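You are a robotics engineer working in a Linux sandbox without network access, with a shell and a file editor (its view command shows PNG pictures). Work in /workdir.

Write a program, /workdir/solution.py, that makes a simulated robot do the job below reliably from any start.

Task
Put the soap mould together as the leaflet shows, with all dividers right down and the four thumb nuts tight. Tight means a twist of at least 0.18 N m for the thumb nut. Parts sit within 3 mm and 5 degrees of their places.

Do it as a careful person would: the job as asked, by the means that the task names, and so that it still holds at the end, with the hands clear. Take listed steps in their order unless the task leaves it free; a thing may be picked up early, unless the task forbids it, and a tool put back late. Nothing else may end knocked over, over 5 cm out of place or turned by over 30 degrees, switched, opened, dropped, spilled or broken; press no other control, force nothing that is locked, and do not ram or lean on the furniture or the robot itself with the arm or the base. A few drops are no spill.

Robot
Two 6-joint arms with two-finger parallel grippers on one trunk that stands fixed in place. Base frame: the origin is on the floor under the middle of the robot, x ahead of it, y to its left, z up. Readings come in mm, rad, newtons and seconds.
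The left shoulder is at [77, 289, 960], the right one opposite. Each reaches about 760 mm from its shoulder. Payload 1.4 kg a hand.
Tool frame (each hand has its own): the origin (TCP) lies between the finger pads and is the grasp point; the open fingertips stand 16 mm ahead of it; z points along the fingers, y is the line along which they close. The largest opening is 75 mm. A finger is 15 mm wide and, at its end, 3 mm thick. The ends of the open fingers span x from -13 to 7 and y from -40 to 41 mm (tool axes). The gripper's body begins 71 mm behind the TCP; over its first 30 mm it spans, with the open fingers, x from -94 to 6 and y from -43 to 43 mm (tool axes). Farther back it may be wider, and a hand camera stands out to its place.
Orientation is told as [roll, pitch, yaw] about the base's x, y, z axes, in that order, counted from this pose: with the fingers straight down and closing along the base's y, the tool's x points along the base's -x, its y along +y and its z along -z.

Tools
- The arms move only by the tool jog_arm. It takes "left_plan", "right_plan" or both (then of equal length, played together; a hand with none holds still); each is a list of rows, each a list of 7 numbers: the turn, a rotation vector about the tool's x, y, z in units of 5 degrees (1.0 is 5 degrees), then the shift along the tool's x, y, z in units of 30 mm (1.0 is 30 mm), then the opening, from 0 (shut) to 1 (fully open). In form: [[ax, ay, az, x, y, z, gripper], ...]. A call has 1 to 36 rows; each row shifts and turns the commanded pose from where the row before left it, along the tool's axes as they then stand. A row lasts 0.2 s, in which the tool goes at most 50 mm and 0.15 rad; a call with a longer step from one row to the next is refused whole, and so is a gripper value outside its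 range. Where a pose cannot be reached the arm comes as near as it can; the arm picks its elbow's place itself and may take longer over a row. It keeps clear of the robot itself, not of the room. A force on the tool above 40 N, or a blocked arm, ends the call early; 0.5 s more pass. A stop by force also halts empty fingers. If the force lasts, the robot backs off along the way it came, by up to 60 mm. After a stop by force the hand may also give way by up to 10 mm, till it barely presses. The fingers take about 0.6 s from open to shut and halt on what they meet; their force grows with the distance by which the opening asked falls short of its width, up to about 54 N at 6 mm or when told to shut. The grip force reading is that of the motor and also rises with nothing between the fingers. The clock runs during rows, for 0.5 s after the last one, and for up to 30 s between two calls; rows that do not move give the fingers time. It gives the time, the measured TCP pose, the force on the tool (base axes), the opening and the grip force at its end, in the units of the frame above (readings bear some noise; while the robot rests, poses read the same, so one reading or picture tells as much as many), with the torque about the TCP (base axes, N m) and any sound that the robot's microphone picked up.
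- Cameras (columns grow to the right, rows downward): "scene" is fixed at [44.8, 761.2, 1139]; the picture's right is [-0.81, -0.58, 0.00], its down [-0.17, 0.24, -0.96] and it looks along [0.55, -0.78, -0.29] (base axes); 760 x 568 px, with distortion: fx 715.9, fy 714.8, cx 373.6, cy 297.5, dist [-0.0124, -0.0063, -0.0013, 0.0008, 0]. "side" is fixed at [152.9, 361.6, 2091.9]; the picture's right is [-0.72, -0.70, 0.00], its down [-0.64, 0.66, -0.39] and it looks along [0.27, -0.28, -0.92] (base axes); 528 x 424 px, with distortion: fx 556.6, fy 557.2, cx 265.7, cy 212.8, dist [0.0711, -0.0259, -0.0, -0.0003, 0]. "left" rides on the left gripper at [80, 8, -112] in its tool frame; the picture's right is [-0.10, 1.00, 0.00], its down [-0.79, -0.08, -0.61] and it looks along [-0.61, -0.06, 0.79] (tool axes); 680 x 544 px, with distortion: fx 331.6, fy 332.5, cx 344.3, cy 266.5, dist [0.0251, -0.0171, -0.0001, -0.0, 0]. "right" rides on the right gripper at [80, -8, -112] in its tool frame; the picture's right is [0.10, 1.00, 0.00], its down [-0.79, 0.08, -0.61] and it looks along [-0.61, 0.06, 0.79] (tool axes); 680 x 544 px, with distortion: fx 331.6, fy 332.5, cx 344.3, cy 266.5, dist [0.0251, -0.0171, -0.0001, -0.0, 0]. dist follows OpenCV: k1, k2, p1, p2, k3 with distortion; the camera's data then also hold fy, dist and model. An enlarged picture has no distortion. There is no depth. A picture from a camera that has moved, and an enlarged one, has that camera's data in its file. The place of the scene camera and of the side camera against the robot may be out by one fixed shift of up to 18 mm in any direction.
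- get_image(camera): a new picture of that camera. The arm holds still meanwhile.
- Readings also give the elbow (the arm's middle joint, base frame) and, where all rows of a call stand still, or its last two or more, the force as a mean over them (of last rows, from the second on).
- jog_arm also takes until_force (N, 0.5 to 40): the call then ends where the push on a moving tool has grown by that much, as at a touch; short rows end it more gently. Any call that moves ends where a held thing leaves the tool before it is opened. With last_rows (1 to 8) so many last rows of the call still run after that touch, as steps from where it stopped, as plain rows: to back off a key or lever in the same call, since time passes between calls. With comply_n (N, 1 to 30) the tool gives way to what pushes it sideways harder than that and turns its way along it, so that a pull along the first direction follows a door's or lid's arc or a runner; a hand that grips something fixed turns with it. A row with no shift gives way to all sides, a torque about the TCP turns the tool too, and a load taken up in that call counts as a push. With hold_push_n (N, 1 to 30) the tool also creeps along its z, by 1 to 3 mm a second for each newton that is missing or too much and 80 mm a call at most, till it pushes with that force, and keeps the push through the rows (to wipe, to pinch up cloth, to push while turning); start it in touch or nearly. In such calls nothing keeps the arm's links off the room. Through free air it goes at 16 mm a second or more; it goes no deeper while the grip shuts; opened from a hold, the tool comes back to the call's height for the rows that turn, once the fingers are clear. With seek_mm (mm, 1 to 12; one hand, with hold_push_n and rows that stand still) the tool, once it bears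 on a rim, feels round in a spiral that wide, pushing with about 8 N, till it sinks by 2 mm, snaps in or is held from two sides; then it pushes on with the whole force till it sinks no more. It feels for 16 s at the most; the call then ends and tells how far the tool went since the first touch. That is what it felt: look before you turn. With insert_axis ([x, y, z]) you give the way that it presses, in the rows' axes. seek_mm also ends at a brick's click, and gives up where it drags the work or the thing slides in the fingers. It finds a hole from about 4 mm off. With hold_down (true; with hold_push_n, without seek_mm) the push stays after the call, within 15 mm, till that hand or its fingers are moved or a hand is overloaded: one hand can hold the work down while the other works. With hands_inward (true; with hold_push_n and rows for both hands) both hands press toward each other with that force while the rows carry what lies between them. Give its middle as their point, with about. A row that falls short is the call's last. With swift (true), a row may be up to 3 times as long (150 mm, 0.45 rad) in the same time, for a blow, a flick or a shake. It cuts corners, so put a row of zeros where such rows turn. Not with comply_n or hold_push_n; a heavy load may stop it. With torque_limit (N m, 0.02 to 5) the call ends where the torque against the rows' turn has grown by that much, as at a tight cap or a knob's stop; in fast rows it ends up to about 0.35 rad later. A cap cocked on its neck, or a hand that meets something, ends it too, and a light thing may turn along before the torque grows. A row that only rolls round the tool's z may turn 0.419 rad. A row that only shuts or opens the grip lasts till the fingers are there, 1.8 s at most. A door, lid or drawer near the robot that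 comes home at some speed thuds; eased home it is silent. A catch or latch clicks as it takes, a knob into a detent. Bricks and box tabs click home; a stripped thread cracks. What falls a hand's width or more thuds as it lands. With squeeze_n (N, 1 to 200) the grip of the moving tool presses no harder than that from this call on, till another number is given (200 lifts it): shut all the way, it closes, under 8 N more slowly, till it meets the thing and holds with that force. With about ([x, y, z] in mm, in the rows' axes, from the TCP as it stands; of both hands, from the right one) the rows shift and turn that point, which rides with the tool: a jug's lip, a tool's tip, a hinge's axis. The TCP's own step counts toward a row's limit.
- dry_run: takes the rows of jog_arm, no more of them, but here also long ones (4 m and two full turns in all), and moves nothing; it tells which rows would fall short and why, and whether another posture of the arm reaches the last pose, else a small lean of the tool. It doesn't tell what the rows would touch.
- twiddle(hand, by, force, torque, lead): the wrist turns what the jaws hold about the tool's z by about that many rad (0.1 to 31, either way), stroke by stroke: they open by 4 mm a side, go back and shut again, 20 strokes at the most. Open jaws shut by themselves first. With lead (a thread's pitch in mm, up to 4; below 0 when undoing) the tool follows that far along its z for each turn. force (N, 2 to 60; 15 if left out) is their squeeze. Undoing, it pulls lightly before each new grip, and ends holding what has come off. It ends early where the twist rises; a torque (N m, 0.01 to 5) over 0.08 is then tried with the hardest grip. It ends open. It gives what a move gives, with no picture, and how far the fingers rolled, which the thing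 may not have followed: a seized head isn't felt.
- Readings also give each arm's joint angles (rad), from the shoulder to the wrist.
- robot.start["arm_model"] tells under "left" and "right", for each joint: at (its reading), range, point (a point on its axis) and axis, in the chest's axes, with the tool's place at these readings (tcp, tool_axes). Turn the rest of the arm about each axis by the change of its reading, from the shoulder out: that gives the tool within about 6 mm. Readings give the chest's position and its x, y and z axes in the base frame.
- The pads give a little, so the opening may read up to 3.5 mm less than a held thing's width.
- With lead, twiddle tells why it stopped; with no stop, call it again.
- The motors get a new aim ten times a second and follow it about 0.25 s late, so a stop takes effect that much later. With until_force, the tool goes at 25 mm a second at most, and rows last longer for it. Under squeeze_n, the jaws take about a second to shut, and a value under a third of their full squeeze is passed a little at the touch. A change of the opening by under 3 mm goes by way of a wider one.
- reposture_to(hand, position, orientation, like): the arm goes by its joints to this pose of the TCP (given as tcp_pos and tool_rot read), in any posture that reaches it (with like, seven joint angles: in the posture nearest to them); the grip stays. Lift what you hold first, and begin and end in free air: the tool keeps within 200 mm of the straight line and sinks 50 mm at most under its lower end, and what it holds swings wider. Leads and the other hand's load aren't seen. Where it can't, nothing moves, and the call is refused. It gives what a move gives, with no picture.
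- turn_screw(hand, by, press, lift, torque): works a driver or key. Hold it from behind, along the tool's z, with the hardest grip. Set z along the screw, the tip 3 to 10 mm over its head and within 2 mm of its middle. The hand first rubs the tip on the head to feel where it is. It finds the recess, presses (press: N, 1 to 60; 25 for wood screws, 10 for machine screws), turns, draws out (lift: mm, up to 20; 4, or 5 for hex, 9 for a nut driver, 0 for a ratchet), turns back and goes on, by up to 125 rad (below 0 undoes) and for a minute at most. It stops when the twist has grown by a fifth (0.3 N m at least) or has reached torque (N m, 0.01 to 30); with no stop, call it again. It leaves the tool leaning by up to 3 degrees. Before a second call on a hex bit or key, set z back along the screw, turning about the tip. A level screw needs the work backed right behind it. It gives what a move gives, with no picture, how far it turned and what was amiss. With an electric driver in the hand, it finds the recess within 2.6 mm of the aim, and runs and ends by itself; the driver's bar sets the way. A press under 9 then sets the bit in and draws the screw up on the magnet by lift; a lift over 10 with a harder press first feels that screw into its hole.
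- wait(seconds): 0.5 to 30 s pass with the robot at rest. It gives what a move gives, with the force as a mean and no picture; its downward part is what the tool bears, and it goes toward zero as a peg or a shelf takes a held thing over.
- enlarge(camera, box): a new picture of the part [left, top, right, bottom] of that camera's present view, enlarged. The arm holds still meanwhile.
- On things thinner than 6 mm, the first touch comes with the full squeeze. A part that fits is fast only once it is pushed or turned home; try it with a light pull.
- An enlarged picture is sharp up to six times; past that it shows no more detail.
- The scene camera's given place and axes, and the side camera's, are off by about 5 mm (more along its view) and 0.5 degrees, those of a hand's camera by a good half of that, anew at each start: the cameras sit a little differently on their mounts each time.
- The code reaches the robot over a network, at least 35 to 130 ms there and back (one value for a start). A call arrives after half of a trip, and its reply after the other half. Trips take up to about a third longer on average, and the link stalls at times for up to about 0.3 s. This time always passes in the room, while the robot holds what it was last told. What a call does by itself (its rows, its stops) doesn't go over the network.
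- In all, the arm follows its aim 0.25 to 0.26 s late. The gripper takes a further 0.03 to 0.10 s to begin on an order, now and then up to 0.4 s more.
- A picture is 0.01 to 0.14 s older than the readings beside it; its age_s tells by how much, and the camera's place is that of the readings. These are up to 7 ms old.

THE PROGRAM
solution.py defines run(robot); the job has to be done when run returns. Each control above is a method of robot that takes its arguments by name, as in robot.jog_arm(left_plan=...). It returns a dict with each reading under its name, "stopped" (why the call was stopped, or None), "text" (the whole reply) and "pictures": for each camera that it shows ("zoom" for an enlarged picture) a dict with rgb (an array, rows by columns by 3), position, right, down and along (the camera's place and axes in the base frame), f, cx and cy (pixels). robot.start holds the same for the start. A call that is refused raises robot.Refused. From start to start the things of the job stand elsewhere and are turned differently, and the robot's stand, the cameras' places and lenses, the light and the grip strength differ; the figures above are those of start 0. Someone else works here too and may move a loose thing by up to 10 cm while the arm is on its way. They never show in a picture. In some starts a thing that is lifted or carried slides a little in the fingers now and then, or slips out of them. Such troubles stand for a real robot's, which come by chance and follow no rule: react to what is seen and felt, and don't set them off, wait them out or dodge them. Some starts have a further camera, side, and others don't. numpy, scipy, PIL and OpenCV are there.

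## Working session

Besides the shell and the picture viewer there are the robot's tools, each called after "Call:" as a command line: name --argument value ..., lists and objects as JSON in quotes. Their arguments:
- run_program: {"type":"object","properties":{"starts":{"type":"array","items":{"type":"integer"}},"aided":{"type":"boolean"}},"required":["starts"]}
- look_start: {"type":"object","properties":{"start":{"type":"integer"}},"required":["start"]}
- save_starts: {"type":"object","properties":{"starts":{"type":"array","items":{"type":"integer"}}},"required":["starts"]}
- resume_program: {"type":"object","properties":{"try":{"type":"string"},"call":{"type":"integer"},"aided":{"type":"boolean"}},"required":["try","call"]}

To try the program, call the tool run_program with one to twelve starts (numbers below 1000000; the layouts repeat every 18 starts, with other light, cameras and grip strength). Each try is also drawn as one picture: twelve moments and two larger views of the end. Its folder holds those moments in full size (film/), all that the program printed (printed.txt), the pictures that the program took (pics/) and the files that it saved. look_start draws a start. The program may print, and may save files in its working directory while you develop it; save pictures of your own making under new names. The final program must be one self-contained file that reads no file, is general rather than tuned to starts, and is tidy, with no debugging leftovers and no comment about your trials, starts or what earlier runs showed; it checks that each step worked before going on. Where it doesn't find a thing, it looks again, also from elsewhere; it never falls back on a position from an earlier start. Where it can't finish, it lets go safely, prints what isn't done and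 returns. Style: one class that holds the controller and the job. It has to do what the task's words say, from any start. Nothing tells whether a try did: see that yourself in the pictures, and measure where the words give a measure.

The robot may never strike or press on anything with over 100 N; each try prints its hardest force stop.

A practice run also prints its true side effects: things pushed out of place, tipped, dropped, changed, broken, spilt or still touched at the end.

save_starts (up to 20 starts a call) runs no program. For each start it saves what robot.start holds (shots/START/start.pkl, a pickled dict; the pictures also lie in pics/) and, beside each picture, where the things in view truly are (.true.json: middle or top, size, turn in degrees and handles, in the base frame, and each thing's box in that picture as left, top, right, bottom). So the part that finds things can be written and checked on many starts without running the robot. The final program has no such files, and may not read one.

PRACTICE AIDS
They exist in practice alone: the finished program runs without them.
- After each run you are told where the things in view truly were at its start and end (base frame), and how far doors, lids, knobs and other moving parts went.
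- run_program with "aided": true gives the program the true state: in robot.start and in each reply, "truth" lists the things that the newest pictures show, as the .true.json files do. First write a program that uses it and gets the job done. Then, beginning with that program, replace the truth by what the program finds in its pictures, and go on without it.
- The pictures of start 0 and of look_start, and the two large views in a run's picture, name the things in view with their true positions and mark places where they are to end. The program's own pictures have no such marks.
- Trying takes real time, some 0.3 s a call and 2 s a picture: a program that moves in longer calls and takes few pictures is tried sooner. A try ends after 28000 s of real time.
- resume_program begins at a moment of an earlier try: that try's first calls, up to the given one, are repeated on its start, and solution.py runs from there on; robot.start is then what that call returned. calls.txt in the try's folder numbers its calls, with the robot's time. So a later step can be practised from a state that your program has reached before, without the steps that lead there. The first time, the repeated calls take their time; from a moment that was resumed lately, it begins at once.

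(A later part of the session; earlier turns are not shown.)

```bash
cd /workdir && grep -v "saved" runs/028_start72/log.txt | grep -B14 -A8 "held thing left" | cut -c1-190; echo; grep -v "saved\|  go" runs/028_start73/log.txt | grep -B6 -A10 "missed the nut" | cut -c1-190; echo;  grep -v "saved\|  go" runs/028_start81/log.txt | grep -B6 -A6 "missed the nut" | cut -c1-190
```

```text
55 132.8 seen [[0.0, -1.2, 0.3], [0.0, -1.1, -0.0]] [-0.01 -1.17  0.12  0.   -0.   -0.  ]
55 132.8 plan end right False 6.0 1.6 [-36.   0.   7.] 0.8377580409572782
56 139.3   go l 22 [-5  2 -1  0 -5 -4] [-391 -215  -21  482  267   39] [ 0.2  0.7 -0.1]
57 144.1   go r 20 [  4  -6   8  -9 -10  -1] [-208  136  -27 -305 -218 -427] [0.6 4.2 2. ]
58 144.1 look right ba 0.89/73
59 147.0   go r 9 [ 2 -1 -9  0 -4  1] [  7  28 -28  -4  -1   8] [2.4 1.7 3.7]
60 148.6   go r 4 [-3 10 -1 -3 -7 -2] [-2 -9  8  1 -2 -3] [-0.5 -0.9 -4.4]
61 151.2   go r 9 [ 0 -3  7  9 -2 -3] [  4  30 -30  -2   1   7] [-3.2  0.4 -1.6]
62 152.7   go r 4 [  1  12 -11  -4  -4  -1] [-2 -9 10  2 -1 -3] [ 2.   0.9 -2.7]
63 155.5   go r 10 [ 0 -1  3  8  2  5] [  5  27 -29  -2   2   6] [-2.4  0.1 -1.6]
64 158.5   go r 11 [-2  1 -2  3 -4 -6] [ 13  45 -56   9   7  13] [-0.3 -0.7 -0.2]
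65 159.4 gripped 21.4 [-1.84  0.03 -0.08  0.   -0.    0.  ]
66 161.4   go r 6 [  1   7  15 -10  -1   0] [  0 -10 -17  27   0   0] [-2.3  1.  -8.6]
66 161.4 risen 36 43.502396271008365
69 164.9 SETBACK stopped in row 1 (right hand): the held thing left the tool; the commanded pose is now the measured one
70 167.3   go r 8 [ 0  1 -1  2  0  0] [  0  11 -84  73   0   0] [-0.2 -0.1 -0.3]
71 173.6   go l 20 [ 4 -2  0 -1  4  1] [ 435   88 -136   12   64  317] [-0.2 -0.7  0.7]
71 173.6   go r 27 [ -2   7 -10  -2   0  -2] [ 324 -485  412  274  298  472] [2.9 1.1 0.7]
72 173.6 look left ba 0.95/417
73 173.6 look right ba 0.96/405
74 177.4   go l 10 [-4 -6  8 -6 -2  4] [ -36    3  103 -136  -28  199] [ 0.1  1.3 -0.1]
74 177.4   go r 10 [ -1   0  -5 -14  -3   6] [ -38    6   99 -136  -29  197] [4.  2.4 2.2]
75 177.4 look left ba 0.97/433

365 714.4 look right 
365 714.4 reconsider [0.72 0.73 0.65 0.24 0.47 0.55 0.49 0.44 0.27 0.34 0.22 0.33 0.32 0.4  0.38 0.26 0.34 0.39 0.28] [  0   0 179  44  49  42  44  47  45  39  41  94  90  90  87  90  92  90
365 714.4 plan nut left True 1.5 0.0 [-1.86 -0.68  5.93] 0.48911666638911705
368 728.8 look left 
368 728.8 reconsider [0.91 0.93 0.3  0.32 0.46 0.5  0.66 0.5  0.41 0.42 0.6  0.35 0.45 0.58 0.55 0.59 0.25 0.49 0.41] [  0   0 179  42  42  49  46  49  47  41  44  89  87  88  92  92  89  90
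375 744.9 gripped 0.0 [ 2.68  0.43 -0.71 -0.    0.   -0.  ]
377 748.2 SETBACK the hand missed the nut
380 755.9 look left ba 0.76/215 en 0.72/157
381 755.9 look right ba 0.79/168
383 760.0 look left ba 0.69/133
384 760.0 look right ba 0.83/94
386 765.2 look left ba 0.76/70
387 765.2 look right ba 0.87/20
389 768.5 look left ba 0.73/94 sh 0.73/23
390 768.5 look right ba 0.88/48
390 768.5 racks nut []
390 768.5 trials nut 0.85129 [ 382.5 -177.5] [0.94 0.77]

264 529.6 look left ba 0.74/102
264 529.6 seen [[0.8, -0.5, 0.1], [0.8, -0.6, 0.5]] [ 0.26 -1.65  0.29 -0.    0.   -0.  ]
264 529.6 plan nut left True 1.4 0.0 [-1.98  0.    5.93] 0.5235987755982988
267 539.4 look left ba 0.61/23 SHAKEN base table left
267 539.4 reconsider [0.84 0.84 0.56 0.51 0.32 0.38 0.41 0.52 0.42 0.36 0.32 0.41 0.36 0.2  0.43 0.56 0.48 0.18 0.38] [  1   1 177  45  44  43  49  44  48  47  42  90  92  90  89  91  86  93
274 554.0 gripped 0.0 [-0.18  1.44 -1.38  0.    0.    0.  ]
276 556.9 SETBACK the hand missed the nut
279 567.6 look left ba 0.75/237
280 567.6 look right ba 0.76/215
282 571.3 look left ba 0.67/106
283 571.3 look right ba 0.80/82 si 0.72/13
285 576.5 look left ba 0.88/32
286 576.5 look right  SHAKEN board table right
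```

```bash
cd /workdir && python3 - <<'EOF'
import re,glob
for f in sorted(glob.glob('/workdir/runs/028_start*/log.txt')):
    out=[];cur=[]
    for l in open(f):
        w=l.split()
        if len(w)>3 and w[2]=='tighten': cur.append((float(w[3]),float(w[4])))
        elif cur and len(w)>2 and w[2] not in('go',): out.append(cur);cur=[]
    print(f[14:25],' | '.join('%.2f→%.2f(%d;%.2f)'%(sum(x[0] for x in c[:3])/3,c[-1][0],len(c)-3,c[-1][1]) for c in out))
EOF
grep -h "!!" runs/028_start*/log.txt | cut -c1-150 | sed 's/!! [0-9]*//' | sort | uniq -c | sort -rn | head; grep -c "!!" runs/028_start*/log.txt | tr '\n' ' '
```

```text
028_start72 0.10→0.12(4;0.03) | 0.10→0.43(5;0.30) | 0.09→0.46(4;0.30) | 0.10→0.51(3;0.34) | 0.10→0.13(4;0.01) | 0.10→0.55(2;0.30)
028_start73 0.09→0.46(6;0.31) | 0.09→0.44(7;0.31) | 0.12→0.46(5;0.29) | 0.12→0.46(4;0.29)
028_start74 0.09→0.44(4;0.31) | 0.10→0.48(5;0.34) | 0.08→0.42(3;0.31) | 0.09→0.45(4;0.30)
028_start75 0.11→0.13(4;0.02) | 0.09→0.45(7;0.30) | 0.07→0.12(4;0.04) | 0.07→0.48(5;0.34) | 0.11→0.46(4;0.33) | 0.11→0.46(7;0.31)
028_start76 0.10→0.44(4;0.31) | 0.12→0.46(5;0.30) | 0.08→0.44(5;0.32) | 0.09→0.42(4;0.30)
028_start77 0.08→0.47(4;0.33) | 0.09→0.48(7;0.34) | 0.09→0.48(7;0.34) | 0.08→0.43(5;0.30)
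028_start78 0.12→0.49(5;0.34) | 0.12→0.47(6;0.29) | 0.11→0.48(6;0.32) | 0.10→0.41(5;0.30)
028_start79 0.08→0.05(4;0.01) | 0.08→0.36(3;0.36) | 0.08→0.48(6;0.35) | 0.09→0.45(4;0.30) | 0.09→0.43(4;0.31)
028_start80 0.10→0.46(4;0.32) | 0.11→0.47(4;0.30) | 0.10→0.48(5;0.33) | 0.09→0.43(3;0.31)
028_start81 0.10→0.46(3;0.30) | 0.08→0.45(5;0.31) | 0.08→0.13(4;0.04) | 0.10→0.44(4;0.31) | 0.07→0.10(4;0.04) | 0.08→0.44(3;0.33)
028_start82 0.10→0.45(7;0.29) | 0.09→0.41(3;0.30) | 0.08→0.12(4;0.03) | 0.11→0.46(6;0.30) | 0.10→0.48(5;0.33)
028_start83 0.08→0.06(4;0.03) | 0.09→0.45(7;0.29) | 0.10→0.46(4;0.33) | 0.08→0.40(6;0.30) | 0.09→0.49(7;0.34)
runs/028_start72/log.txt:0 runs/028_start73/log.txt:0 runs/028_start74/log.txt:0 runs/028_start75/log.txt:0 runs/028_start76/log.txt:0 runs/028_start77/log.txt:0 runs/028_start78/log.txt:0 runs/028_start79/log.txt:0 runs/028_start80/log.txt:0 runs/028_start81/log.txt:0 runs/028_start82/log.txt:0 runs/028_start83/log.txt:0 
```

```bash
cd /workdir && grep -v "saved\|  go\| look " runs/028_start76/log.txt | grep -B34 -A22 "does not go in" | cut -c1-150
```

```text
133 316.7 gripped 11.3 [-0.14  0.75 -0.63  0.    0.    0.  ]
140 336.3 seen [[0.4, 1.1, 62.4], [0.9, 1.5, 77.1]] [ 6.55 -0.18 -2.51  0.02  0.01 -0.  ]
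141 342.1 lowered [49. 58.] [0. 0. 0.] [[-1.6, -3.2, 47.8], [-1.4, -1.8, 56.5]]
142 344.1 lowered [63. 72.] [0. 0. 0.] [[-2.5, -1.0, 62.3], [-2.3, -0.4, 72.0]]
143 346.5 lowered [49. 58.] [0. 0. 0.] [[-1.7, -1.1, 49.5], [-1.4, -1.5, 59.0]]
144 348.3 lowered [63. 72.] [0. 0. 0.] [[-2.2, 0.5, 61.7], [-2.0, 0.5, 71.4]]
145 350.8 lowered [49. 58.] [0. 0. 0.] [[-2.3, 0.1, 50.3], [-2.1, -0.0, 59.7]]
147 350.8 seen [[-1.7, -0.7, 50.6], [-1.5, -1.3, 59.3]] [ 6.56 -0.34 -2.43  0.01  0.01 -0.  ]
148 356.8 lowered [34. 43.] [-0.01  0.03  0.05] [[1.1, 1.3, 40.9], [1.2, 1.7, 47.3]]
149 358.4 pressed [[3.6, 1.3, 39.4], [3.7, 1.8, 43.9]]
151 358.4 seen [[4.3, 2.6, 40.2], [4.3, -0.3, 42.4]] [ 6.72 -0.85 -2.83  0.    0.    0.01]
152 361.1 lowered [49. 58.] [-1.9  -0.89 -1.05] [[-1.7, -0.9, 47.9], [-1.5, -0.6, 56.0]]
153 364.1 lowered [34. 43.] [-1.9  -0.89 -1.05] [[-3.5, -0.4, 40.6], [-3.3, -0.6, 50.0]]
154 365.7 pressed [[-3.8, -0.4, 38.6], [-3.6, -0.8, 48.1]]
156 365.7 seen [[-3.3, -0.8, 39.2], [-3.2, -1.1, 46.4]] [ 6.82 -0.95 -3.23  0.   -0.01  0.01]
157 368.3 lowered [49. 58.] [-1.33 -0.19 -0.51] [[-3.9, -0.7, 47.4], [-3.7, -2.0, 56.3]]
158 371.3 lowered [34. 43.] [-1.33 -0.19 -0.51] [[-5.4, 0.1, 35.7], [-5.2, -1.0, 45.8]]
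160 371.3 seen [[-5.2, 0.5, 35.5], [-5.0, -0.7, 45.2]] [ 6.86 -0.78 -3.45  0.01 -0.01  0.01]
161 374.0 lowered [49. 58.] [ 0.13 -0.71 -0.21] [[-2.9, -1.7, 47.0], [-2.7, -2.8, 56.6]]
162 377.1 lowered [34. 43.] [ 0.13 -0.71 -0.21] [[-2.7, -1.2, 38.9], [-2.5, -1.3, 48.2]]
163 378.6 pressed [[-2.4, -1.2, 38.7], [-2.3, -1.2, 47.7]]
165 378.6 seen [[-2.5, -1.3, 38.4], [-2.3, -1.7, 48.0]] [ 6.81 -0.99 -3.59 -0.   -0.01  0.01]
166 381.3 lowered [49. 58.] [-0.29  1.07  0.71] [[-2.7, 0.8, 47.4], [-2.5, 0.4, 57.5]]
167 384.5 lowered [34. 43.] [-0.29  1.07  0.71] [[-1.6, 1.0, 38.9], [-1.4, 0.6, 48.4]]
168 386.1 pressed [[1.3, 1.8, 38.7], [1.4, 1.7, 45.7]]
170 386.1 seen [[1.3, 1.4, 38.5], [1.4, 1.6, 45.2]] [ 6.74 -0.91 -3.69  0.   -0.01  0.01]
171 388.6 lowered [49. 58.] [-1.58 -2.58 -0.09] [[-1.3, -1.6, 48.3], [-1.1, 1.6, 56.7]]
172 391.8 lowered [34. 43.] [-1.58 -2.58 -0.09] [[-4.6, -2.9, 38.6], [-4.4, -1.2, 48.2]]
173 393.4 pressed [[-4.9, -3.0, 37.0], [-4.7, -2.0, 46.2]]
175 393.4 seen [[-4.4, -2.5, 37.8], [-4.2, -1.7, 45.4]] [ 6.72 -0.96 -3.73 -0.   -0.01  0.02]
176 395.9 lowered [49. 58.] [-1.38  0.55  1.14] [[-5.6, -1.5, 47.5], [-5.4, -2.0, 57.0]]
177 399.2 lowered [34. 43.] [-1.38  0.55  1.14] [[-3.2, -3.0, 37.7], [-3.0, -2.7, 45.4]]
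178 400.8 pressed [[-3.1, -3.0, 37.3], [-2.9, -2.8, 45.0]]
180 400.8 seen [[-3.3, -3.1, 37.5], [-3.2, -3.0, 45.1]] [ 6.67 -0.97 -3.75 -0.   -0.01  0.02]
180 400.8 SETBACK the side does not go in
186 407.2 seen [[-1.7, -4.3, 67.3], [-1.7, -4.2, 73.0]] [ 0.19  0.05 -0.25 -0.   -0.01 -0.  ]
187 410.3 lowered [49. 58.] [0. 0. 0.] [[-3.3, -2.0, 49.7], [-3.1, -2.2, 59.5]]
188 412.1 lowered [63. 72.] [0. 0. 0.] [[-2.5, -0.1, 62.3], [-2.3, -0.1, 72.0]]
189 414.5 lowered [49. 58.] [0. 0. 0.] [[-1.3, -1.6, 49.1], [-1.1, -1.6, 57.5]]
190 416.3 lowered [63. 72.] [0. 0. 0.] [[-1.2, -1.0, 60.8], [-1.0, -0.7, 69.9]]
191 418.6 lowered [49. 58.] [0. 0. 0.] [[0.3, -1.4, 50.4], [0.4, -1.2, 59.2]]
193 418.6 seen [[0.4, -1.3, 50.3], [0.6, -1.3, 59.0]] [ 0.16  0.02 -0.23 -0.   -0.01 -0.  ]
194 422.6 lowered [34. 43.] [-0.01  0.03  0.05] [[1.3, -1.7, 38.1], [1.3, -1.8, 44.1]]
195 424.2 pressed [[1.9, -1.1, 37.0], [2.0, -1.8, 41.8]]
197 424.2 seen [[1.4, -1.3, 37.4], [1.4, -2.9, 41.9]] [ 0.1  -0.01 -0.12 -0.   -0.01 -0.  ]
198 426.9 lowered [49. 58.] [-2.    1.65  1.47] [[-4.3, 1.4, 47.8], [-4.1, -0.1, 56.7]]
199 430.1 lowered [34. 43.] [-2.    1.65  1.47] [[-1.9, 0.1, 37.4], [-1.8, -0.5, 44.5]]
200 431.7 pressed [[-1.7, 0.0, 36.2], [-1.6, -0.5, 43.2]]
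202 431.7 seen [[-1.1, 0.7, 36.9], [-1.1, 0.8, 42.7]] [ 0.07  0.18 -0.05  0.01 -0.01 -0.  ]
203 434.9 lowered [26. 34.] [-1.56  1.64  1.48] [[0.1, 0.7, 33.2], [0.2, -0.3, 38.6]]
204 436.4 pressed [[0.5, 0.7, 29.7], [0.5, -0.3, 35.0]]
206 436.4 seen [[0.7, 1.4, 33.2], [0.7, -0.8, 31.9]] [-0.08  0.12  0.01  0.01 -0.04  0.  ]
207 438.9 lowered [16 16] [0. 0. 0.] [[-0.3, 1.2, 23.3], [-0.3, 0.5, 22.2]]
208 440.9 lowered [6 6] [0. 0. 0.] [[-0.5, 1.5, 18.7], [-0.5, 0.8, 17.8]]
209 443.3 lowered [-5 -5] [0. 0. 0.] [[-0.1, 0.9, 17.8], [-0.1, 0.2, 16.6]]
211 443.3 seen [[2.3, 0.2, 32.8], [4.0, 2.6, 4.6]] [ 0.81  0.34 -0.04  0.01 -0.16 -0.01]
211 443.3 SETBACK the side sticks
```

```bash
cd /workdir && sed -n '1,78p;126,359p' src/10_geometry.py
```

```text
"""Puts the soap mould together with two soft arms and their hand cameras.

One Kalman filter holds the errors of both arms and the poses of all parts. Every picture
refines it by fitting the parts' known edges, so that the hands can be placed relative to the
parts far better than their readings allow. Lengths are in mm and angles in rad.
"""
import contextlib
import itertools

import cv2
import numpy as np
from scipy.interpolate import interp1d
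from scipy.linalg import block_diag
from scipy.spatial import ConvexHull, KDTree
from scipy.spatial.transform import Rotation

X, Y, Z = np.eye(3)
PIVOT = np.array([450.0, 0.0, 780.0])  # small motions are written as twists about this point


class Record:
    """A plain bundle of named values."""

    def __init__(self, **values):
        vars(self).update(values)


TUNE = Record(sample=1.5, px=0.3, mm=0.2, dilate=1.0, extra=1.0, final=1.6)
# ---------------------------------------------------------------------------- rigid motions

def turn(axis, angle):
    x, y, z = axis
    cross = np.array([[0, -z, y], [z, 0, -x], [-y, x, 0]])
    return np.eye(3) + np.sin(angle) * cross + (1 - np.cos(angle)) * cross @ cross


def frame(position=(0, 0, 0), rotation=np.eye(3)):
    pose = np.eye(4)
    pose[:3, :3], pose[:3, 3] = rotation, position
    return pose


def inverse(pose):
    return frame(-pose[:3, :3].T @ pose[:3, 3], pose[:3, :3].T)


def carry(pose, points):
    return np.asarray(points) @ pose[:3, :3].T + pose[:3, 3]


def shifted(pose, by):
    return frame(by) @ pose


def stepped(pose, step):
    """The pose after a shift and a turn, both given in its own axes."""
    return pose @ frame(step[:3], Rotation.from_rotvec(step[3:]).as_matrix())


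def step_between(start, end):
    change = inverse(start) @ end
    return np.r_[change[:3, 3], Rotation.from_matrix(change[:3, :3]).as_rotvec()]


def twist_of_step(pose):
    """The matrix that turns a small step in the pose's own axes into a twist."""
    rotation = pose[:3, :3]
    lever = np.cross(pose[:3, 3] - PIVOT, rotation.T).T
    return np.block([[rotation, lever], [np.zeros((3, 3)), rotation]])


def unit(vectors):
    return vectors / (np.linalg.norm(vectors, axis=-1, keepdims=True) + 1e-12)


def heading(pose):
    return np.arctan2(pose[1, 0], pose[0, 0])



def joints_for(side, pose):
    """The joint angles for a pose or an array of poses; NaN where the arm is too short."""
    hand = pose[..., :3, 3] - pose[..., :3, :3] @ WRIST_TO_TCP - [60, 300 * side, 960]
    x, y, z = np.moveaxis(hand, -1, 0)
    east, north, up = np.moveaxis(pose[..., :3, :3] @ DOWN, (-2, -1), (0, 1))
    swing = np.arctan2(y, x)
    ahead, across = (np.cos(swing) * a + np.sin(swing) * b for a, b in ((east, north), (north, -east)))
    pitch, roll = np.arctan2(ahead[2], up[2]), np.arcsin(np.clip(-across[2], -1, 1))
    out, height = np.hypot(x, y) - 20 + WRIST * np.sin(pitch), z + WRIST * np.cos(pitch)
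    span, forearm = np.hypot(out, height), np.linalg.norm(FOREARM)
    span = np.where((150 < span) & (span < UPPER_ARM + forearm), span, np.nan)
    bend = np.arccos((span ** 2 - UPPER_ARM ** 2 - forearm ** 2) / (2 * UPPER_ARM * forearm))
    shoulder = np.arctan2(out, height) - np.arctan2(forearm * np.sin(bend),
                                                    UPPER_ARM + forearm * np.cos(bend))
    elbow = bend + np.arctan2(FOREARM[2], FOREARM[0])
    return np.stack([-side * swing, shoulder, elbow, pitch + np.pi - shoulder - elbow,
                     side * roll + np.pi / 2, side * np.arctan2(across[0], across[1])], -1)


def jacobian(points, axes, about):
    return np.vstack([np.cross(axes, about - points).T, axes.T])


def gravity_torques(pose, points, axes):
    centres = np.vstack([(points[1:4] + points[2:5]) / 2, points[4], carry(pose, [-44, 0, -100])])
    weights = -9.81e-3 * LINK_MASSES[:, None] * Z
    return np.array([0.0] + [axes[j] @ np.cross(centres[j - 1:] - points[j], weights[j - 1:]).sum(0)
                             for j in range(1, 6)])


def friction_scale(side, q):
    """The shoulder's friction grows with the weight that it bears."""
    return np.r_[1, (gravity_torques(*chain(side, q))[1] + 2) / 12.2, np.ones(4)]


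def corners(low, high):
    return np.array(list(itertools.product(*zip(low, high))), float)


def finger_piece(*levels):
    return np.array([(x, y, z) for z, back, thickness in levels
                     for x in (back, 7) for y in (0, thickness)], float)


# Convex pieces in the tool's axes; a finger's y counts outward from its pad.
FINGER = [finger_piece((16, -8, 3), (0, -17, 5)), finger_piece((0, -17, 5), (-30, -46, 16)),
          finger_piece((-30, -46, 16), (-58, -94, 24), (-71, -94, 24))]
PALM = corners((-94, -48, -101), (7, 48, -66))
MOTOR = corners((-80, -32, -250), (-10, 32, -101))
CAMERA = corners((64, -26, -150), (116, 26, -106))
FINGER_PLANES, BODY_PLANES = ([np.unique(ConvexHull(piece).equations.round(6), axis=0) for piece in group]
                              for group in (FINGER, (PALM, MOTOR, CAMERA)))


def distance(points, pieces):
    """About how far the nearest of the points is from convex pieces given by their planes."""
    return min((points @ planes[:, :3].T + planes[:, 3]).max(1).min(initial=999) for planes in pieces)


def box_distance(points, boxes):
    return np.maximum(boxes[:, :1] - points, points - boxes[:, 1:]).max(2).min(initial=999)


def between(start, end, share):
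    """The pose that lies this share of the straight way from start to end."""
    return stepped(start, share * step_between(start, end))


def eased(count):
    """Shares of a way that begin and end gently."""
    return (1 - np.cos(np.linspace(0, np.pi, int(np.ceil(count)) + 2)[1:])) / 2


# ---------------------------------------------------------------------------- the kit

TABLE, BOARD, PLATE = 740.0, 746.0, 15.5  # heights of table and board, thickness of the base
STUDS = np.array([(121, 82), (-121, 82), (-121, -82), (121, -82)], float)
STUD_TOP, WALL_TOP, DIVIDER_TOP = 49.5, 40.0, 56.0  # above the base
# On the board: each rack's middle, how far its pegs stand from that, and the bar's thickness.
RACKS = [(-295, -20, 83.1, 5), (-295, 40, 83.1, 12), (-295, 100, 83.1, 12),
         (-240, -100, 42.5, 5), (240, -100, 42.5, 5)]
PEGS = [(along + a * spacing, across + b * (thickness / 2 + 4.3))
        for along, across, spacing, thickness in RACKS for a in (-1, 1) for b in (-1, 1)]
RACK_REACH, HINGE = 555.0, 490.0  # how far ahead a racked bar is easy to take; what the board swings about
WEIGHTS = {'end': 1.0, 'side': 0.55, 'long divider': 0.6, 'short divider': 0.3, 'nut': 0.15}  # N

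# In the board's axes (x to the right, y away from the robot): the leaflet's easel, the wall
# and its window's sill.
LEAFLET = np.array([(x, 155 + 0.72 * z, z) for x in range(-235, 226, 10) for z in range(0, 271, 10)])
WALL, SILL = 570.0, 535.0

# Mean and spread of (log brightness, log red/green, log blue/green) against the board's colour.
COLOURS = {
    'board': ((-0.08, 0, 0), (0.24, 0.028, 0.035)),
    'table': ((0.3, 0.08, -0.01), (0.22, 0.025, 0.03)),
    'white': ((0.45, 0.04, 0.05), (0.24, 0.03, 0.04)),
    'pine': ((-0.1, 0.28, -0.31), (0.32, 0.05, 0.08)),
    'brown': ((-0.7, 0.41, -0.33), (0.28, 0.07, 0.11)),
    'teal': ((0.05, -0.26, 0.05), (0.28, 0.07, 0.04)),
    'black': ((-1.05, 0.13, -0.07), (0.35, 0.05, 0.06)),
    'brass': ((-0.8, 0.3, -1.05), (0.5, 0.12, 0.35)),
    'steel': ((-0.15, 0.18, -0.15), (0.4, 0.06, 0.09))}
CLASSES = list(COLOURS)


def prism_edges(outline, low, high, bevel, axes=np.eye(3)):
    """Edges as (start, end, one face's normal, the other's, bevel) of an extruded outline."""
    outline = np.c_[outline, np.zeros(len(outline))]
    normals = unit(np.cross(np.roll(outline, -1, 0) - outline, Z))
    edges = []
    for i, (start, end) in enumerate(zip(outline, np.roll(outline, -1, 0))):
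        edges.append((start + high * Z, end + high * Z, normals[i], Z))
        edges.append((start + low * Z, end + low * Z, normals[i], -Z))
        if np.cross(normals[i - 1], normals[i])[2] > 0:
            edges.append((start + low * Z, start + high * Z, normals[i - 1], normals[i]))
    return [(*(axes @ vector for vector in edge), bevel) for edge in edges]


def mark_edges(outline, height, way=1):
    """The edges of a patch (or, running clockwise, of a hole) in a face that looks up or down."""
    outline = np.c_[outline, np.full(len(outline), height)]
    return [(start, end, way * Z, way * Z, 0) for start, end in zip(outline, np.roll(outline, -1, 0))]


def rod_edges(radius, centre, low, high):
    return prism_edges(circle(radius, centre, 12), low, high, 0)[2::3]


def circle(radius, centre=(0, 0), count=16):
    angles = np.arange(count) * 2 * np.pi / count
    return centre + radius * (1 + 3.3 / count ** 2) * np.c_[np.cos(angles), np.sin(angles)]


def oblong(length, width, notches=()):
    """The outline of a rectangle with notches (place, width, depth) in its +y side."""
    a, b = length / 2, width / 2
    outline = [(-a, -b), (a, -b), (a, b)]
    for x, gap, depth in sorted(notches, reverse=True):
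        outline += [(x + gap / 2, b), (x + gap / 2, b - depth), (x - gap / 2, b - depth),
                    (x - gap / 2, b)]
    return np.array(outline + [(-a, b)])


def box_skin(low, high, spacing):
    """Points all over the surface of a box."""
    steps = [np.linspace(a, b, int(np.ceil((b - a) / spacing)) + 1) for a, b in zip(low, high)]
    grid = np.stack(np.meshgrid(*steps), -1).reshape(-1, 3)
    return grid[((grid == low) | (grid == high)).any(1)]


def make_shape(painted, boxes, bounds):
    """A part's model: samples along its coloured edges, boxes that fill it and a box around it."""
    rows = []
    for colour, edges in painted:
        for start, end, first, second, bevel in edges:
            length = np.linalg.norm(end - start)
            count = int(np.clip(round(length / 3), 1, 70))
            spread = ((np.arange(count) + 0.5) / count - 0.5) * max(0.3, 1 - 2 / length)
            centres = (start + end) / 2 + spread[:, None] * (end - start)
            centres -= bevel * (first + second) / (1 + first @ second)
            same = np.r_[unit(end - start), first, second, bevel, CLASSES.index(colour), len(rows)]
            rows.append(np.c_[centres, np.tile(same, (count, 1))])
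    rows, bounds = np.vstack(rows), np.array(bounds, float)
    facing = (rows[:, 6:9] * rows[:, 9:12]).sum(1)
    return Record(colour=painted[0][0], centres=rows[:, :3], along=rows[:, 3:6], first=rows[:, 6:9],
                  second=rows[:, 9:12], bevel=rows[:, 12], colours=rows[:, 13].astype(int),
                  segments=rows[:, 14], mark=facing > 0.999, sharp=facing < 0.5, boxes=np.array(boxes, float),
                  bounds=bounds, size=bounds[1] - bounds[0], corners=corners(*bounds),
                  skin=box_skin(*bounds, 5))


def bar_shape(colour, length, width, depth, notches, bevel, axes=np.eye(3), holes=()):
    a, b, c = length / 2, width / 2, depth / 2
    cuts = [-a] + [x + way * gap / 2 for x, gap, _ in sorted(notches) for way in (-1, 1)] + [a]
    boxes = [((-a, -b, -c), (a, b - notches[0][2], c))]
    boxes += [((start, -b, -c), (end, b, c)) for start, end in zip(cuts[::2], cuts[1::2])]
    turned = np.sort(np.array([((-a, -b, -c), (a, b, c)), *boxes]) @ axes.T, 1)
    edges = prism_edges(oblong(length, width, notches), -c, c, bevel, axes)
    for x, way in itertools.product(holes, (1, -1)):
        edges += mark_edges(circle(3.8, (x, 0), 8)[::-1], way * c, way)
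    return make_shape([(colour, edges)], turned[1:], turned[0])


def kit_shapes():
    """Bars have x along them, z upward and their grooves in the +y face."""
    plate, board = ((-140, -100, -PLATE), (140, 100, 0)), ((-430, -140, -6), (430, 140, 0))
    studs = [((x - 2.2, y - 2.2, 0), (x + 2.2, y + 2.2, STUD_TOP)) for x, y in STUDS]
    rods = [edge for stud in STUDS for size in ((3, 3, 37), (2.85, 40, 48.5))
            for edge in rod_edges(size[0], stud, *size[1:])]
    pegs = [((x - 5, y - 4, 0), (x + 5, y + 4, 18)) for x, y in PEGS]
    knob = [((-a, -b, -3.7), (a, b, 8.5)) for a, b in ((11.8, 4.5), (8.9, 8.9), (4.5, 11.8))]
    posts = [edge for peg in PEGS for edge in prism_edges(oblong(10, 8) + peg, 0, 18, 0.7)]
    shapes = {
        'board': make_shape([('board', prism_edges(oblong(860, 280), -6, 0, 1)), ('pine', posts)],
                            [board, *pegs], board),
        'base': make_shape([('pine', prism_edges(oblong(280, 200), -PLATE, 0, 1.3)),
                            ('white', mark_edges(oblong(218, 107.2), 0.5)), ('steel', rods)],
                           [plate, *studs], plate),
        'end': bar_shape('brown', 190, 22, 40, [(-60.6, 13.1, 6), (0, 6, 6), (60.6, 13.1, 6)], 0.6,
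                         holes=(-82, 82)),
        'side': bar_shape('pine', 231, 12, 40, [(-37.5, 6, 5), (37.5, 6, 5)], 0.5),
        'long divider': bar_shape('white', 231, 56, 5, [(-37.5, 6, 28), (37.5, 6, 28)], 0.4,
                                  turn(X, np.pi / 2)),
        'short divider': bar_shape('teal', 118, 56, 5, [(0, 6.1, 29)], 0.4, turn(X, -np.pi / 2)),
        'nut': make_shape([('black', prism_edges(circle(12.75, count=20), -3.7, 8.5, 0)
                            + mark_edges(circle(3.15, count=8)[::-1], 8.5)),
                           ('brass', prism_edges(circle(8), -8.5, -3.7, 0))],
                          [*knob, ((-6, -6, -8.5), (6, 6, 0))], ((-13, -13, -8.5), (13, 13, 8.5)))}
    for name in ('board', 'base'):
        shapes[name].skin = np.vstack([box_skin(*box, 6) for box in shapes[name].boxes[1:]])
    nut = shapes['nut']
    nut.corners = np.vstack([np.c_[circle(radius, count=10), np.full(10, height)]
                             for radius, height in ((12.5, 8.5), (12.5, -3.7), (7.8, -8.5))])
    nut.skin = np.vstack([nut.corners, 8.5 * Z])
    for name, shape in shapes.items():  # the edges by which a part differs from itself turned over
        shape.flip = frame(4.8 * Z * (name == 'nut'), turn(X, np.pi))
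        shape.detail = KDTree(shape.centres).query(carry(shape.flip, shape.centres))[0] > 2.2
    return shapes


SHAPES = kit_shapes()

# The leaflet's order, with each part's places on the base.
PLACES = {
    'end': [frame((121 * way, 0, 20), turn(Z, way * np.pi / 2)) for way in (1, -1)],
    'side': [frame((0, -60.4, 20)), frame((0, 60.4, 20), turn(Z, np.pi))],
    'long divider': [frame((0, 0, 28))],
    'short divider': [frame((37.5 * way, 0, 28), turn(Z, np.pi / 2)) for way in (1, -1)],
    'nut': [frame((x, y, WALL_TOP + 8.5)) for x, y in STUDS]}
GUIDES = {'side': 'end', 'long divider': 'end', 'short divider': 'side'}
```

```bash
cd /workdir && sed -n '366,$p' src/10_geometry.py
```

```text
    return Record(gate=gate, lifts=np.add(gate, lifts), along=along, matters=np.array(matters))


# Long bars go in one foot first; between grooves, that foot then makes room for the other.
BETWEEN_ENDS = [stage(WALL_TOP, (9, 18), -1.3), stage(WALL_TOP, (-6, 3), -1.3, (0, 1, 0)),
                stage(WALL_TOP, (-14, -6), 1.3, (0, 0, 1))]
STAGES = {
    'end': [stage(STUD_TOP, (9, 18)), stage(STUD_TOP, (-6, 3), 0, (1, 1, 0)),
            stage(STUD_TOP, (-14, -6), 0, (0.5, 0, 1))],
    'side': BETWEEN_ENDS, 'long divider': BETWEEN_ENDS,
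    'short divider': [stage(DIVIDER_TOP, (9, 9)), stage(DIVIDER_TOP, (-7, -7), 0, (1, 0, 0)),
                      stage(WALL_TOP, (-7, -7), 0, (0, 0.7, 0.7)), stage(28, (-7, -7), 0, (0, 0.7, 0.7))],
    'nut': [stage(STUD_TOP - WALL_TOP, (9, 9)), stage(STUD_TOP - WALL_TOP, (-7, -7), 0, (1, 0.7, 0.7))]}
SLIDES = [(5, 0, 0), (-5, 0, 0), (0, 5, 0), (0, -5, 0), (0, 0, 0.1), (0, 0, -0.1)]  # in the fingers
NUT_OPENING, TIGHT = 37.0, 0.29  # mm; N m, well over the least twist that counts as tight
# Errors that the pictures may have about a bar: along it, and across it at either foot.
BIASES = np.random.default_rng(0).standard_t(5, (1500, 3)) @ [[0.8, 0, 0], [0, 0.8, 0.8], [0, 0.4, -0.4]]
PATIENCE = 25  # setbacks
SEARCH_ORDER = ['short divider', 'long divider', 'side', 'end', 'nut']

SYMMETRIES = {kind: np.array([frame(rotation=turn(axis, 2 * np.pi * k / count)) for k in range(count)])
              for kind, axis, count in [('end', Y, 2), ('side', Y, 2), ('long divider', Z, 2),
                                        ('short divider', Z, 2), ('nut', Z, 18)]}

# Joint readings, alike for both arms, from which the hands look over the table.
OUTLOOKS = [joints_for(1, tool_pose(position, np.radians(angles))) for position, angles in [
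    ((330, 130, 1040), (0, -15, -15)), ((370, 110, 970), (-15, -12, 25)),
    ((420, 370, 1020), (0, -20, 10)), ((290, 360, 1000), (0, 5, 35)),
    ((380, 190, 960), (0, -5, -60)), ((400, 250, 990), (-12, -12, 50))]]
SEARCHES = [(0, 1, 2, 3), (4, 5, 2, 0)]
MEETINGS = np.array([tool_pose(position, np.radians(angles)) for position in itertools.product(
    (330, 400), (-70, 0, 70), (930, 1010)) for angles in itertools.product(
    range(-80, 81, 20), range(-80, 81, 20), range(-100, 101, 25))])  # where a hand offers a part
PARKED = {name: joints_for(1, tool_pose((280, aside, 1010), np.radians((0, -10, 0))))
          for name, aside in (('left', 420), ('right', 360))}


def hand_gap(points, width):
    """The gap between points, given in the tool's axes, and a hand that is open this wide."""
    near = points[np.all((points > (-150, -110, -290)) & (points < (160, 110, 60)), 1)]
    low = near[near[:, 2] > -110]
    return min(distance(near, BODY_PLANES),
               distance(np.c_[low[:, 0], abs(low[:, 1]) - width / 2, low[:, 2]], FINGER_PLANES))


def hand_skin(width):
    """Points all over a hand that is open this wide."""
    finger = np.vstack([np.linspace(a, b, 5) for piece in FINGER for a, b in itertools.combinations(piece, 2)])
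    finger = np.unique((finger / 2).round() * 2, axis=0) + width / 2 * Y
    return np.vstack([finger, finger * [1, -1, 1], *[box_skin(box[0], box[-1], 20) for box in (PALM, MOTOR, CAMERA)]])


def nut_holds():
    for about, lean in itertools.product(SYMMETRIES['nut'], np.radians(np.arange(-180, 180, 15))):
        room = 7.5 - 8 * abs(np.sin(lean))  # under the fingertips while the nut stands upright
        beyond = np.clip(room / np.cos(lean), 3, 6.5) if np.cos(lean) > 0.6 else 6.5
        pad = about @ frame(2.5 * Z, turn(Y, lean) @ DOWN) @ frame((beyond - 8) * Z)
        yield pad, 25, 2 * min(abs(lean + 0.26), abs(abs(lean) - np.pi) + 0.5), lean


def bar_holds(kind):
    shape = SHAPES[kind]
    places = {'end': (0, 18, 36, 80), 'side': (0, 18, 56, 76, 98), 'long divider': (0, 18, 58, 80, 98),
              'short divider': (0, 26, 34)}[kind]
    for family, (quarter, along, half, lean) in enumerate(itertools.product(
            range(4), sorted({way * x for x in places for way in (1, -1)}), (0, 1),
            np.radians(np.arange(-48, 49, 12)))):
        width, height = shape.size[[1 + quarter % 2, 2 - quarter % 2]]
        deepest = height - min(2, height / 5) - 8 * np.cos(lean) - 8 * abs(np.sin(lean))
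        for depth in (13, 7, 2) if height > 30 else (deepest, deepest - height / 4):
            pad = frame(rotation=turn(X, quarter * np.pi / 2)) @ frame(
                (along, 0, height / 2 - depth), turn(Y, lean) @ turn(Z, half * np.pi) @ DOWN)
            if distance(carry(inverse(pad), shape.skin[::7]) + 8 * Z, BODY_PLANES) > 6:
                cost = abs(along) / 50 + 1.5 * abs(lean) + (min(13, deepest) - depth) ** 2 / 80
                yield pad, width, cost, family


def holds_of(kind):
    """The ways to hold a part, as the tool's poses in the part's axes.

    Where the arm is too short for a bar, the hand comes at it askew, and the shutting fingers set it
    straight: one that stands is rolled about its length, one that lies is swung round on the table.
    """
    pads, widths, costs, families = map(np.array, zip(*(nut_holds() if kind == 'nut' else bar_holds(kind))))
    skews = np.radians(np.arange(-42, 43, 6) if kind != 'nut' else [0])
    axes = np.where(widths[:, None] > 30, np.cross(X, pads[:, :3, 1]), X)
    skewed = np.repeat(pads[:, None], len(skews), 1)
    for index, skew in enumerate(skews):
        skewed[:, index, :3, :3] = Rotation.from_rotvec(skew * axes).as_matrix() @ pads[:, :3, :3]
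    excess = (widths[:, None] + 14 * abs(np.sin(skews))) / np.cos(skews) - widths[:, None]
    upright = (SYMMETRIES[kind][:, None] @ pads)[..., 2, 2].min(0) < (0.55 if kind == 'nut' else -0.55)
    skew_costs = np.where(widths[:, None] + excess < OPENING - 9, 4 * abs(skews), np.inf)
    return Record(tools=pads @ frame(-8 * Z), skewed=skewed @ frame(-8 * Z), upright=upright, families=families,
                  widths=widths, costs=costs, excess=excess, skew_costs=skew_costs)


HOLDS = {kind: holds_of(kind) for kind in PLACES}
REGRIP = 2.0  # the cost of putting a part down on its way, against that of awkward holds


def resting(kind, x, y, floor, angle=0.0, lying=0):
    """The poses in which a part may rest on a level face, the likeliest first."""
    if kind == 'nut':
        turns = [np.eye(3), turn(X, np.pi)]
        turns += [turn(Z, k * np.pi / 4) @ turn(Y, tilt) for tilt in (0.76, np.pi / 2) for k in range(8)]
    else:
        turns = [turn(Z, angle) @ turn(X, (lying + half) * np.pi / 2) for half in (0, 2)]
    return [frame((x, y, floor - (SHAPES[kind].corners @ each[2]).min()), each) for each in turns]


def cheapest(costs, count):
    """The indices of the lowest finite costs in an array."""
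    finite = np.flatnonzero(np.isfinite(costs))
    order = finite[np.argsort(costs.flat[finite], kind='stable')[:count]]
    return order if costs.ndim == 1 else zip(*np.unravel_index(order, costs.shape))


# ---------------------------------------------------------------------------- pictures

CELL, PLAN_CORNER, PLAN_CELLS = 2.5, np.array([200.0, -640.0]), (272, 512)  # the table from above


def colour_features(rgb):
    logs = np.log(np.asarray(rgb, np.float32) + 4)
    return np.stack([logs.mean(-1), logs[..., 0] - logs[..., 1], logs[..., 2] - logs[..., 1]], -1)


def likeness(features, classes, shade=1.0):
    """How well colour features suit the given classes, from 0 to 1; shade excuses darkness."""
    means, spreads = np.array(list(COLOURS.values()), np.float32).transpose(1, 0, 2)
    misses = (features - means[classes]) / spreads[classes]
    misses[misses[..., 0] < 0] /= np.float32([shade, shade ** 0.5, shade ** 0.5])
    return np.exp(-0.2 * np.square(misses).sum(-1))


def pixels(view, camera_points):
    depth = np.maximum(camera_points[..., 2:], 1)
    return camera_points[..., :2] / depth * view.focal + view.centre


def sample(image, places, border=cv2.BORDER_REPLICATE):
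    """The image's values at a 2-D array of pixel places."""
    return cv2.remap(image, places.astype(np.float32), None, cv2.INTER_LINEAR, borderMode=border)


def contour(shape, eye):
    """A shape's edge points as seen from eye, their outward normals and which of them show."""
    sight = unit(eye - shape.centres)
    first, second = (sight * shape.first).sum(1), (sight * shape.second).sum(1)
    middle, outward = unit(shape.first + shape.second), unit(np.cross(shape.along, sight))
    outward *= np.where((outward * middle).sum(1) < 0, -1, 1)[:, None]
    outward[shape.mark] = np.cross(shape.along[shape.mark], Z)
    outline = (first > 0) != (second > 0)
    crease = (first > 0.12) & (second > 0.12) & (shape.mark | shape.sharp)
    points = shape.centres + shape.bevel[:, None] * np.where(outline[:, None], outward, middle)
    return points, outward, outline, crease


def hidden(points, eye, solids):
    """Which of the points lie behind one of the solids, each given as (pose, boxes)."""
    behind = np.zeros(len(points), bool)
    for pose, boxes in solids:
        back = inverse(pose)
        local = carry(back, points).astype(np.float32)
        slowness = 1 / (unit(carry(back, eye) - local) + 1e-7).astype(np.float32)
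        near = (boxes[:, :1].astype(np.float32) + 0.3 - local) * slowness
        far = (boxes[:, 1:].astype(np.float32) - 0.3 - local) * slowness
        enter, leave = np.minimum(near, far).max(2), np.maximum(near, far).min(2)
        behind |= ((enter < leave) & (leave > 0.5)).any(0)
    return behind



def footprint(length, width, angle, radius):
    """A rectangle's share of each cell of a square patch of the plan."""
    x, y = np.mgrid[-radius:radius + 1, -radius:radius + 1] * CELL
    along, across = x * np.cos(angle) + y * np.sin(angle), y * np.cos(angle) - x * np.sin(angle)
    inside = np.minimum(length / 2 - abs(along), width / 2 - abs(across))
    return np.clip(inside / CELL + 0.5, 0, 1).astype(np.float32)


def correlate(plan, weights):
    return cv2.filter2D(plan, -1, weights / weights.sum(), borderType=cv2.BORDER_CONSTANT)


def peaks(rate, angles, count, apart):
    """The best (score, x, y, angle), no two close together; rate gives an angle's plan of scores."""
    best, turned, found = np.full(PLAN_CELLS, -1, np.float32), np.zeros(PLAN_CELLS), []
    for angle in angles:
        scores = rate(angle)
        turned[scores > best] = angle
        best = np.maximum(best, scores)
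    for _ in range(count):
        cell = np.unravel_index(best.argmax(), best.shape)
        angle = turned[cell]
        found.append((best[cell], *(PLAN_CORNER + CELL * np.array(cell)), angle))
        near = cv2.boxPoints((tuple(map(float, cell[::-1])), (apart[1] / CELL, apart[0] / CELL),
                              -np.degrees(angle)))
        cv2.fillConvexPoly(best, near.round().astype(np.int32), -1)
    return found
```

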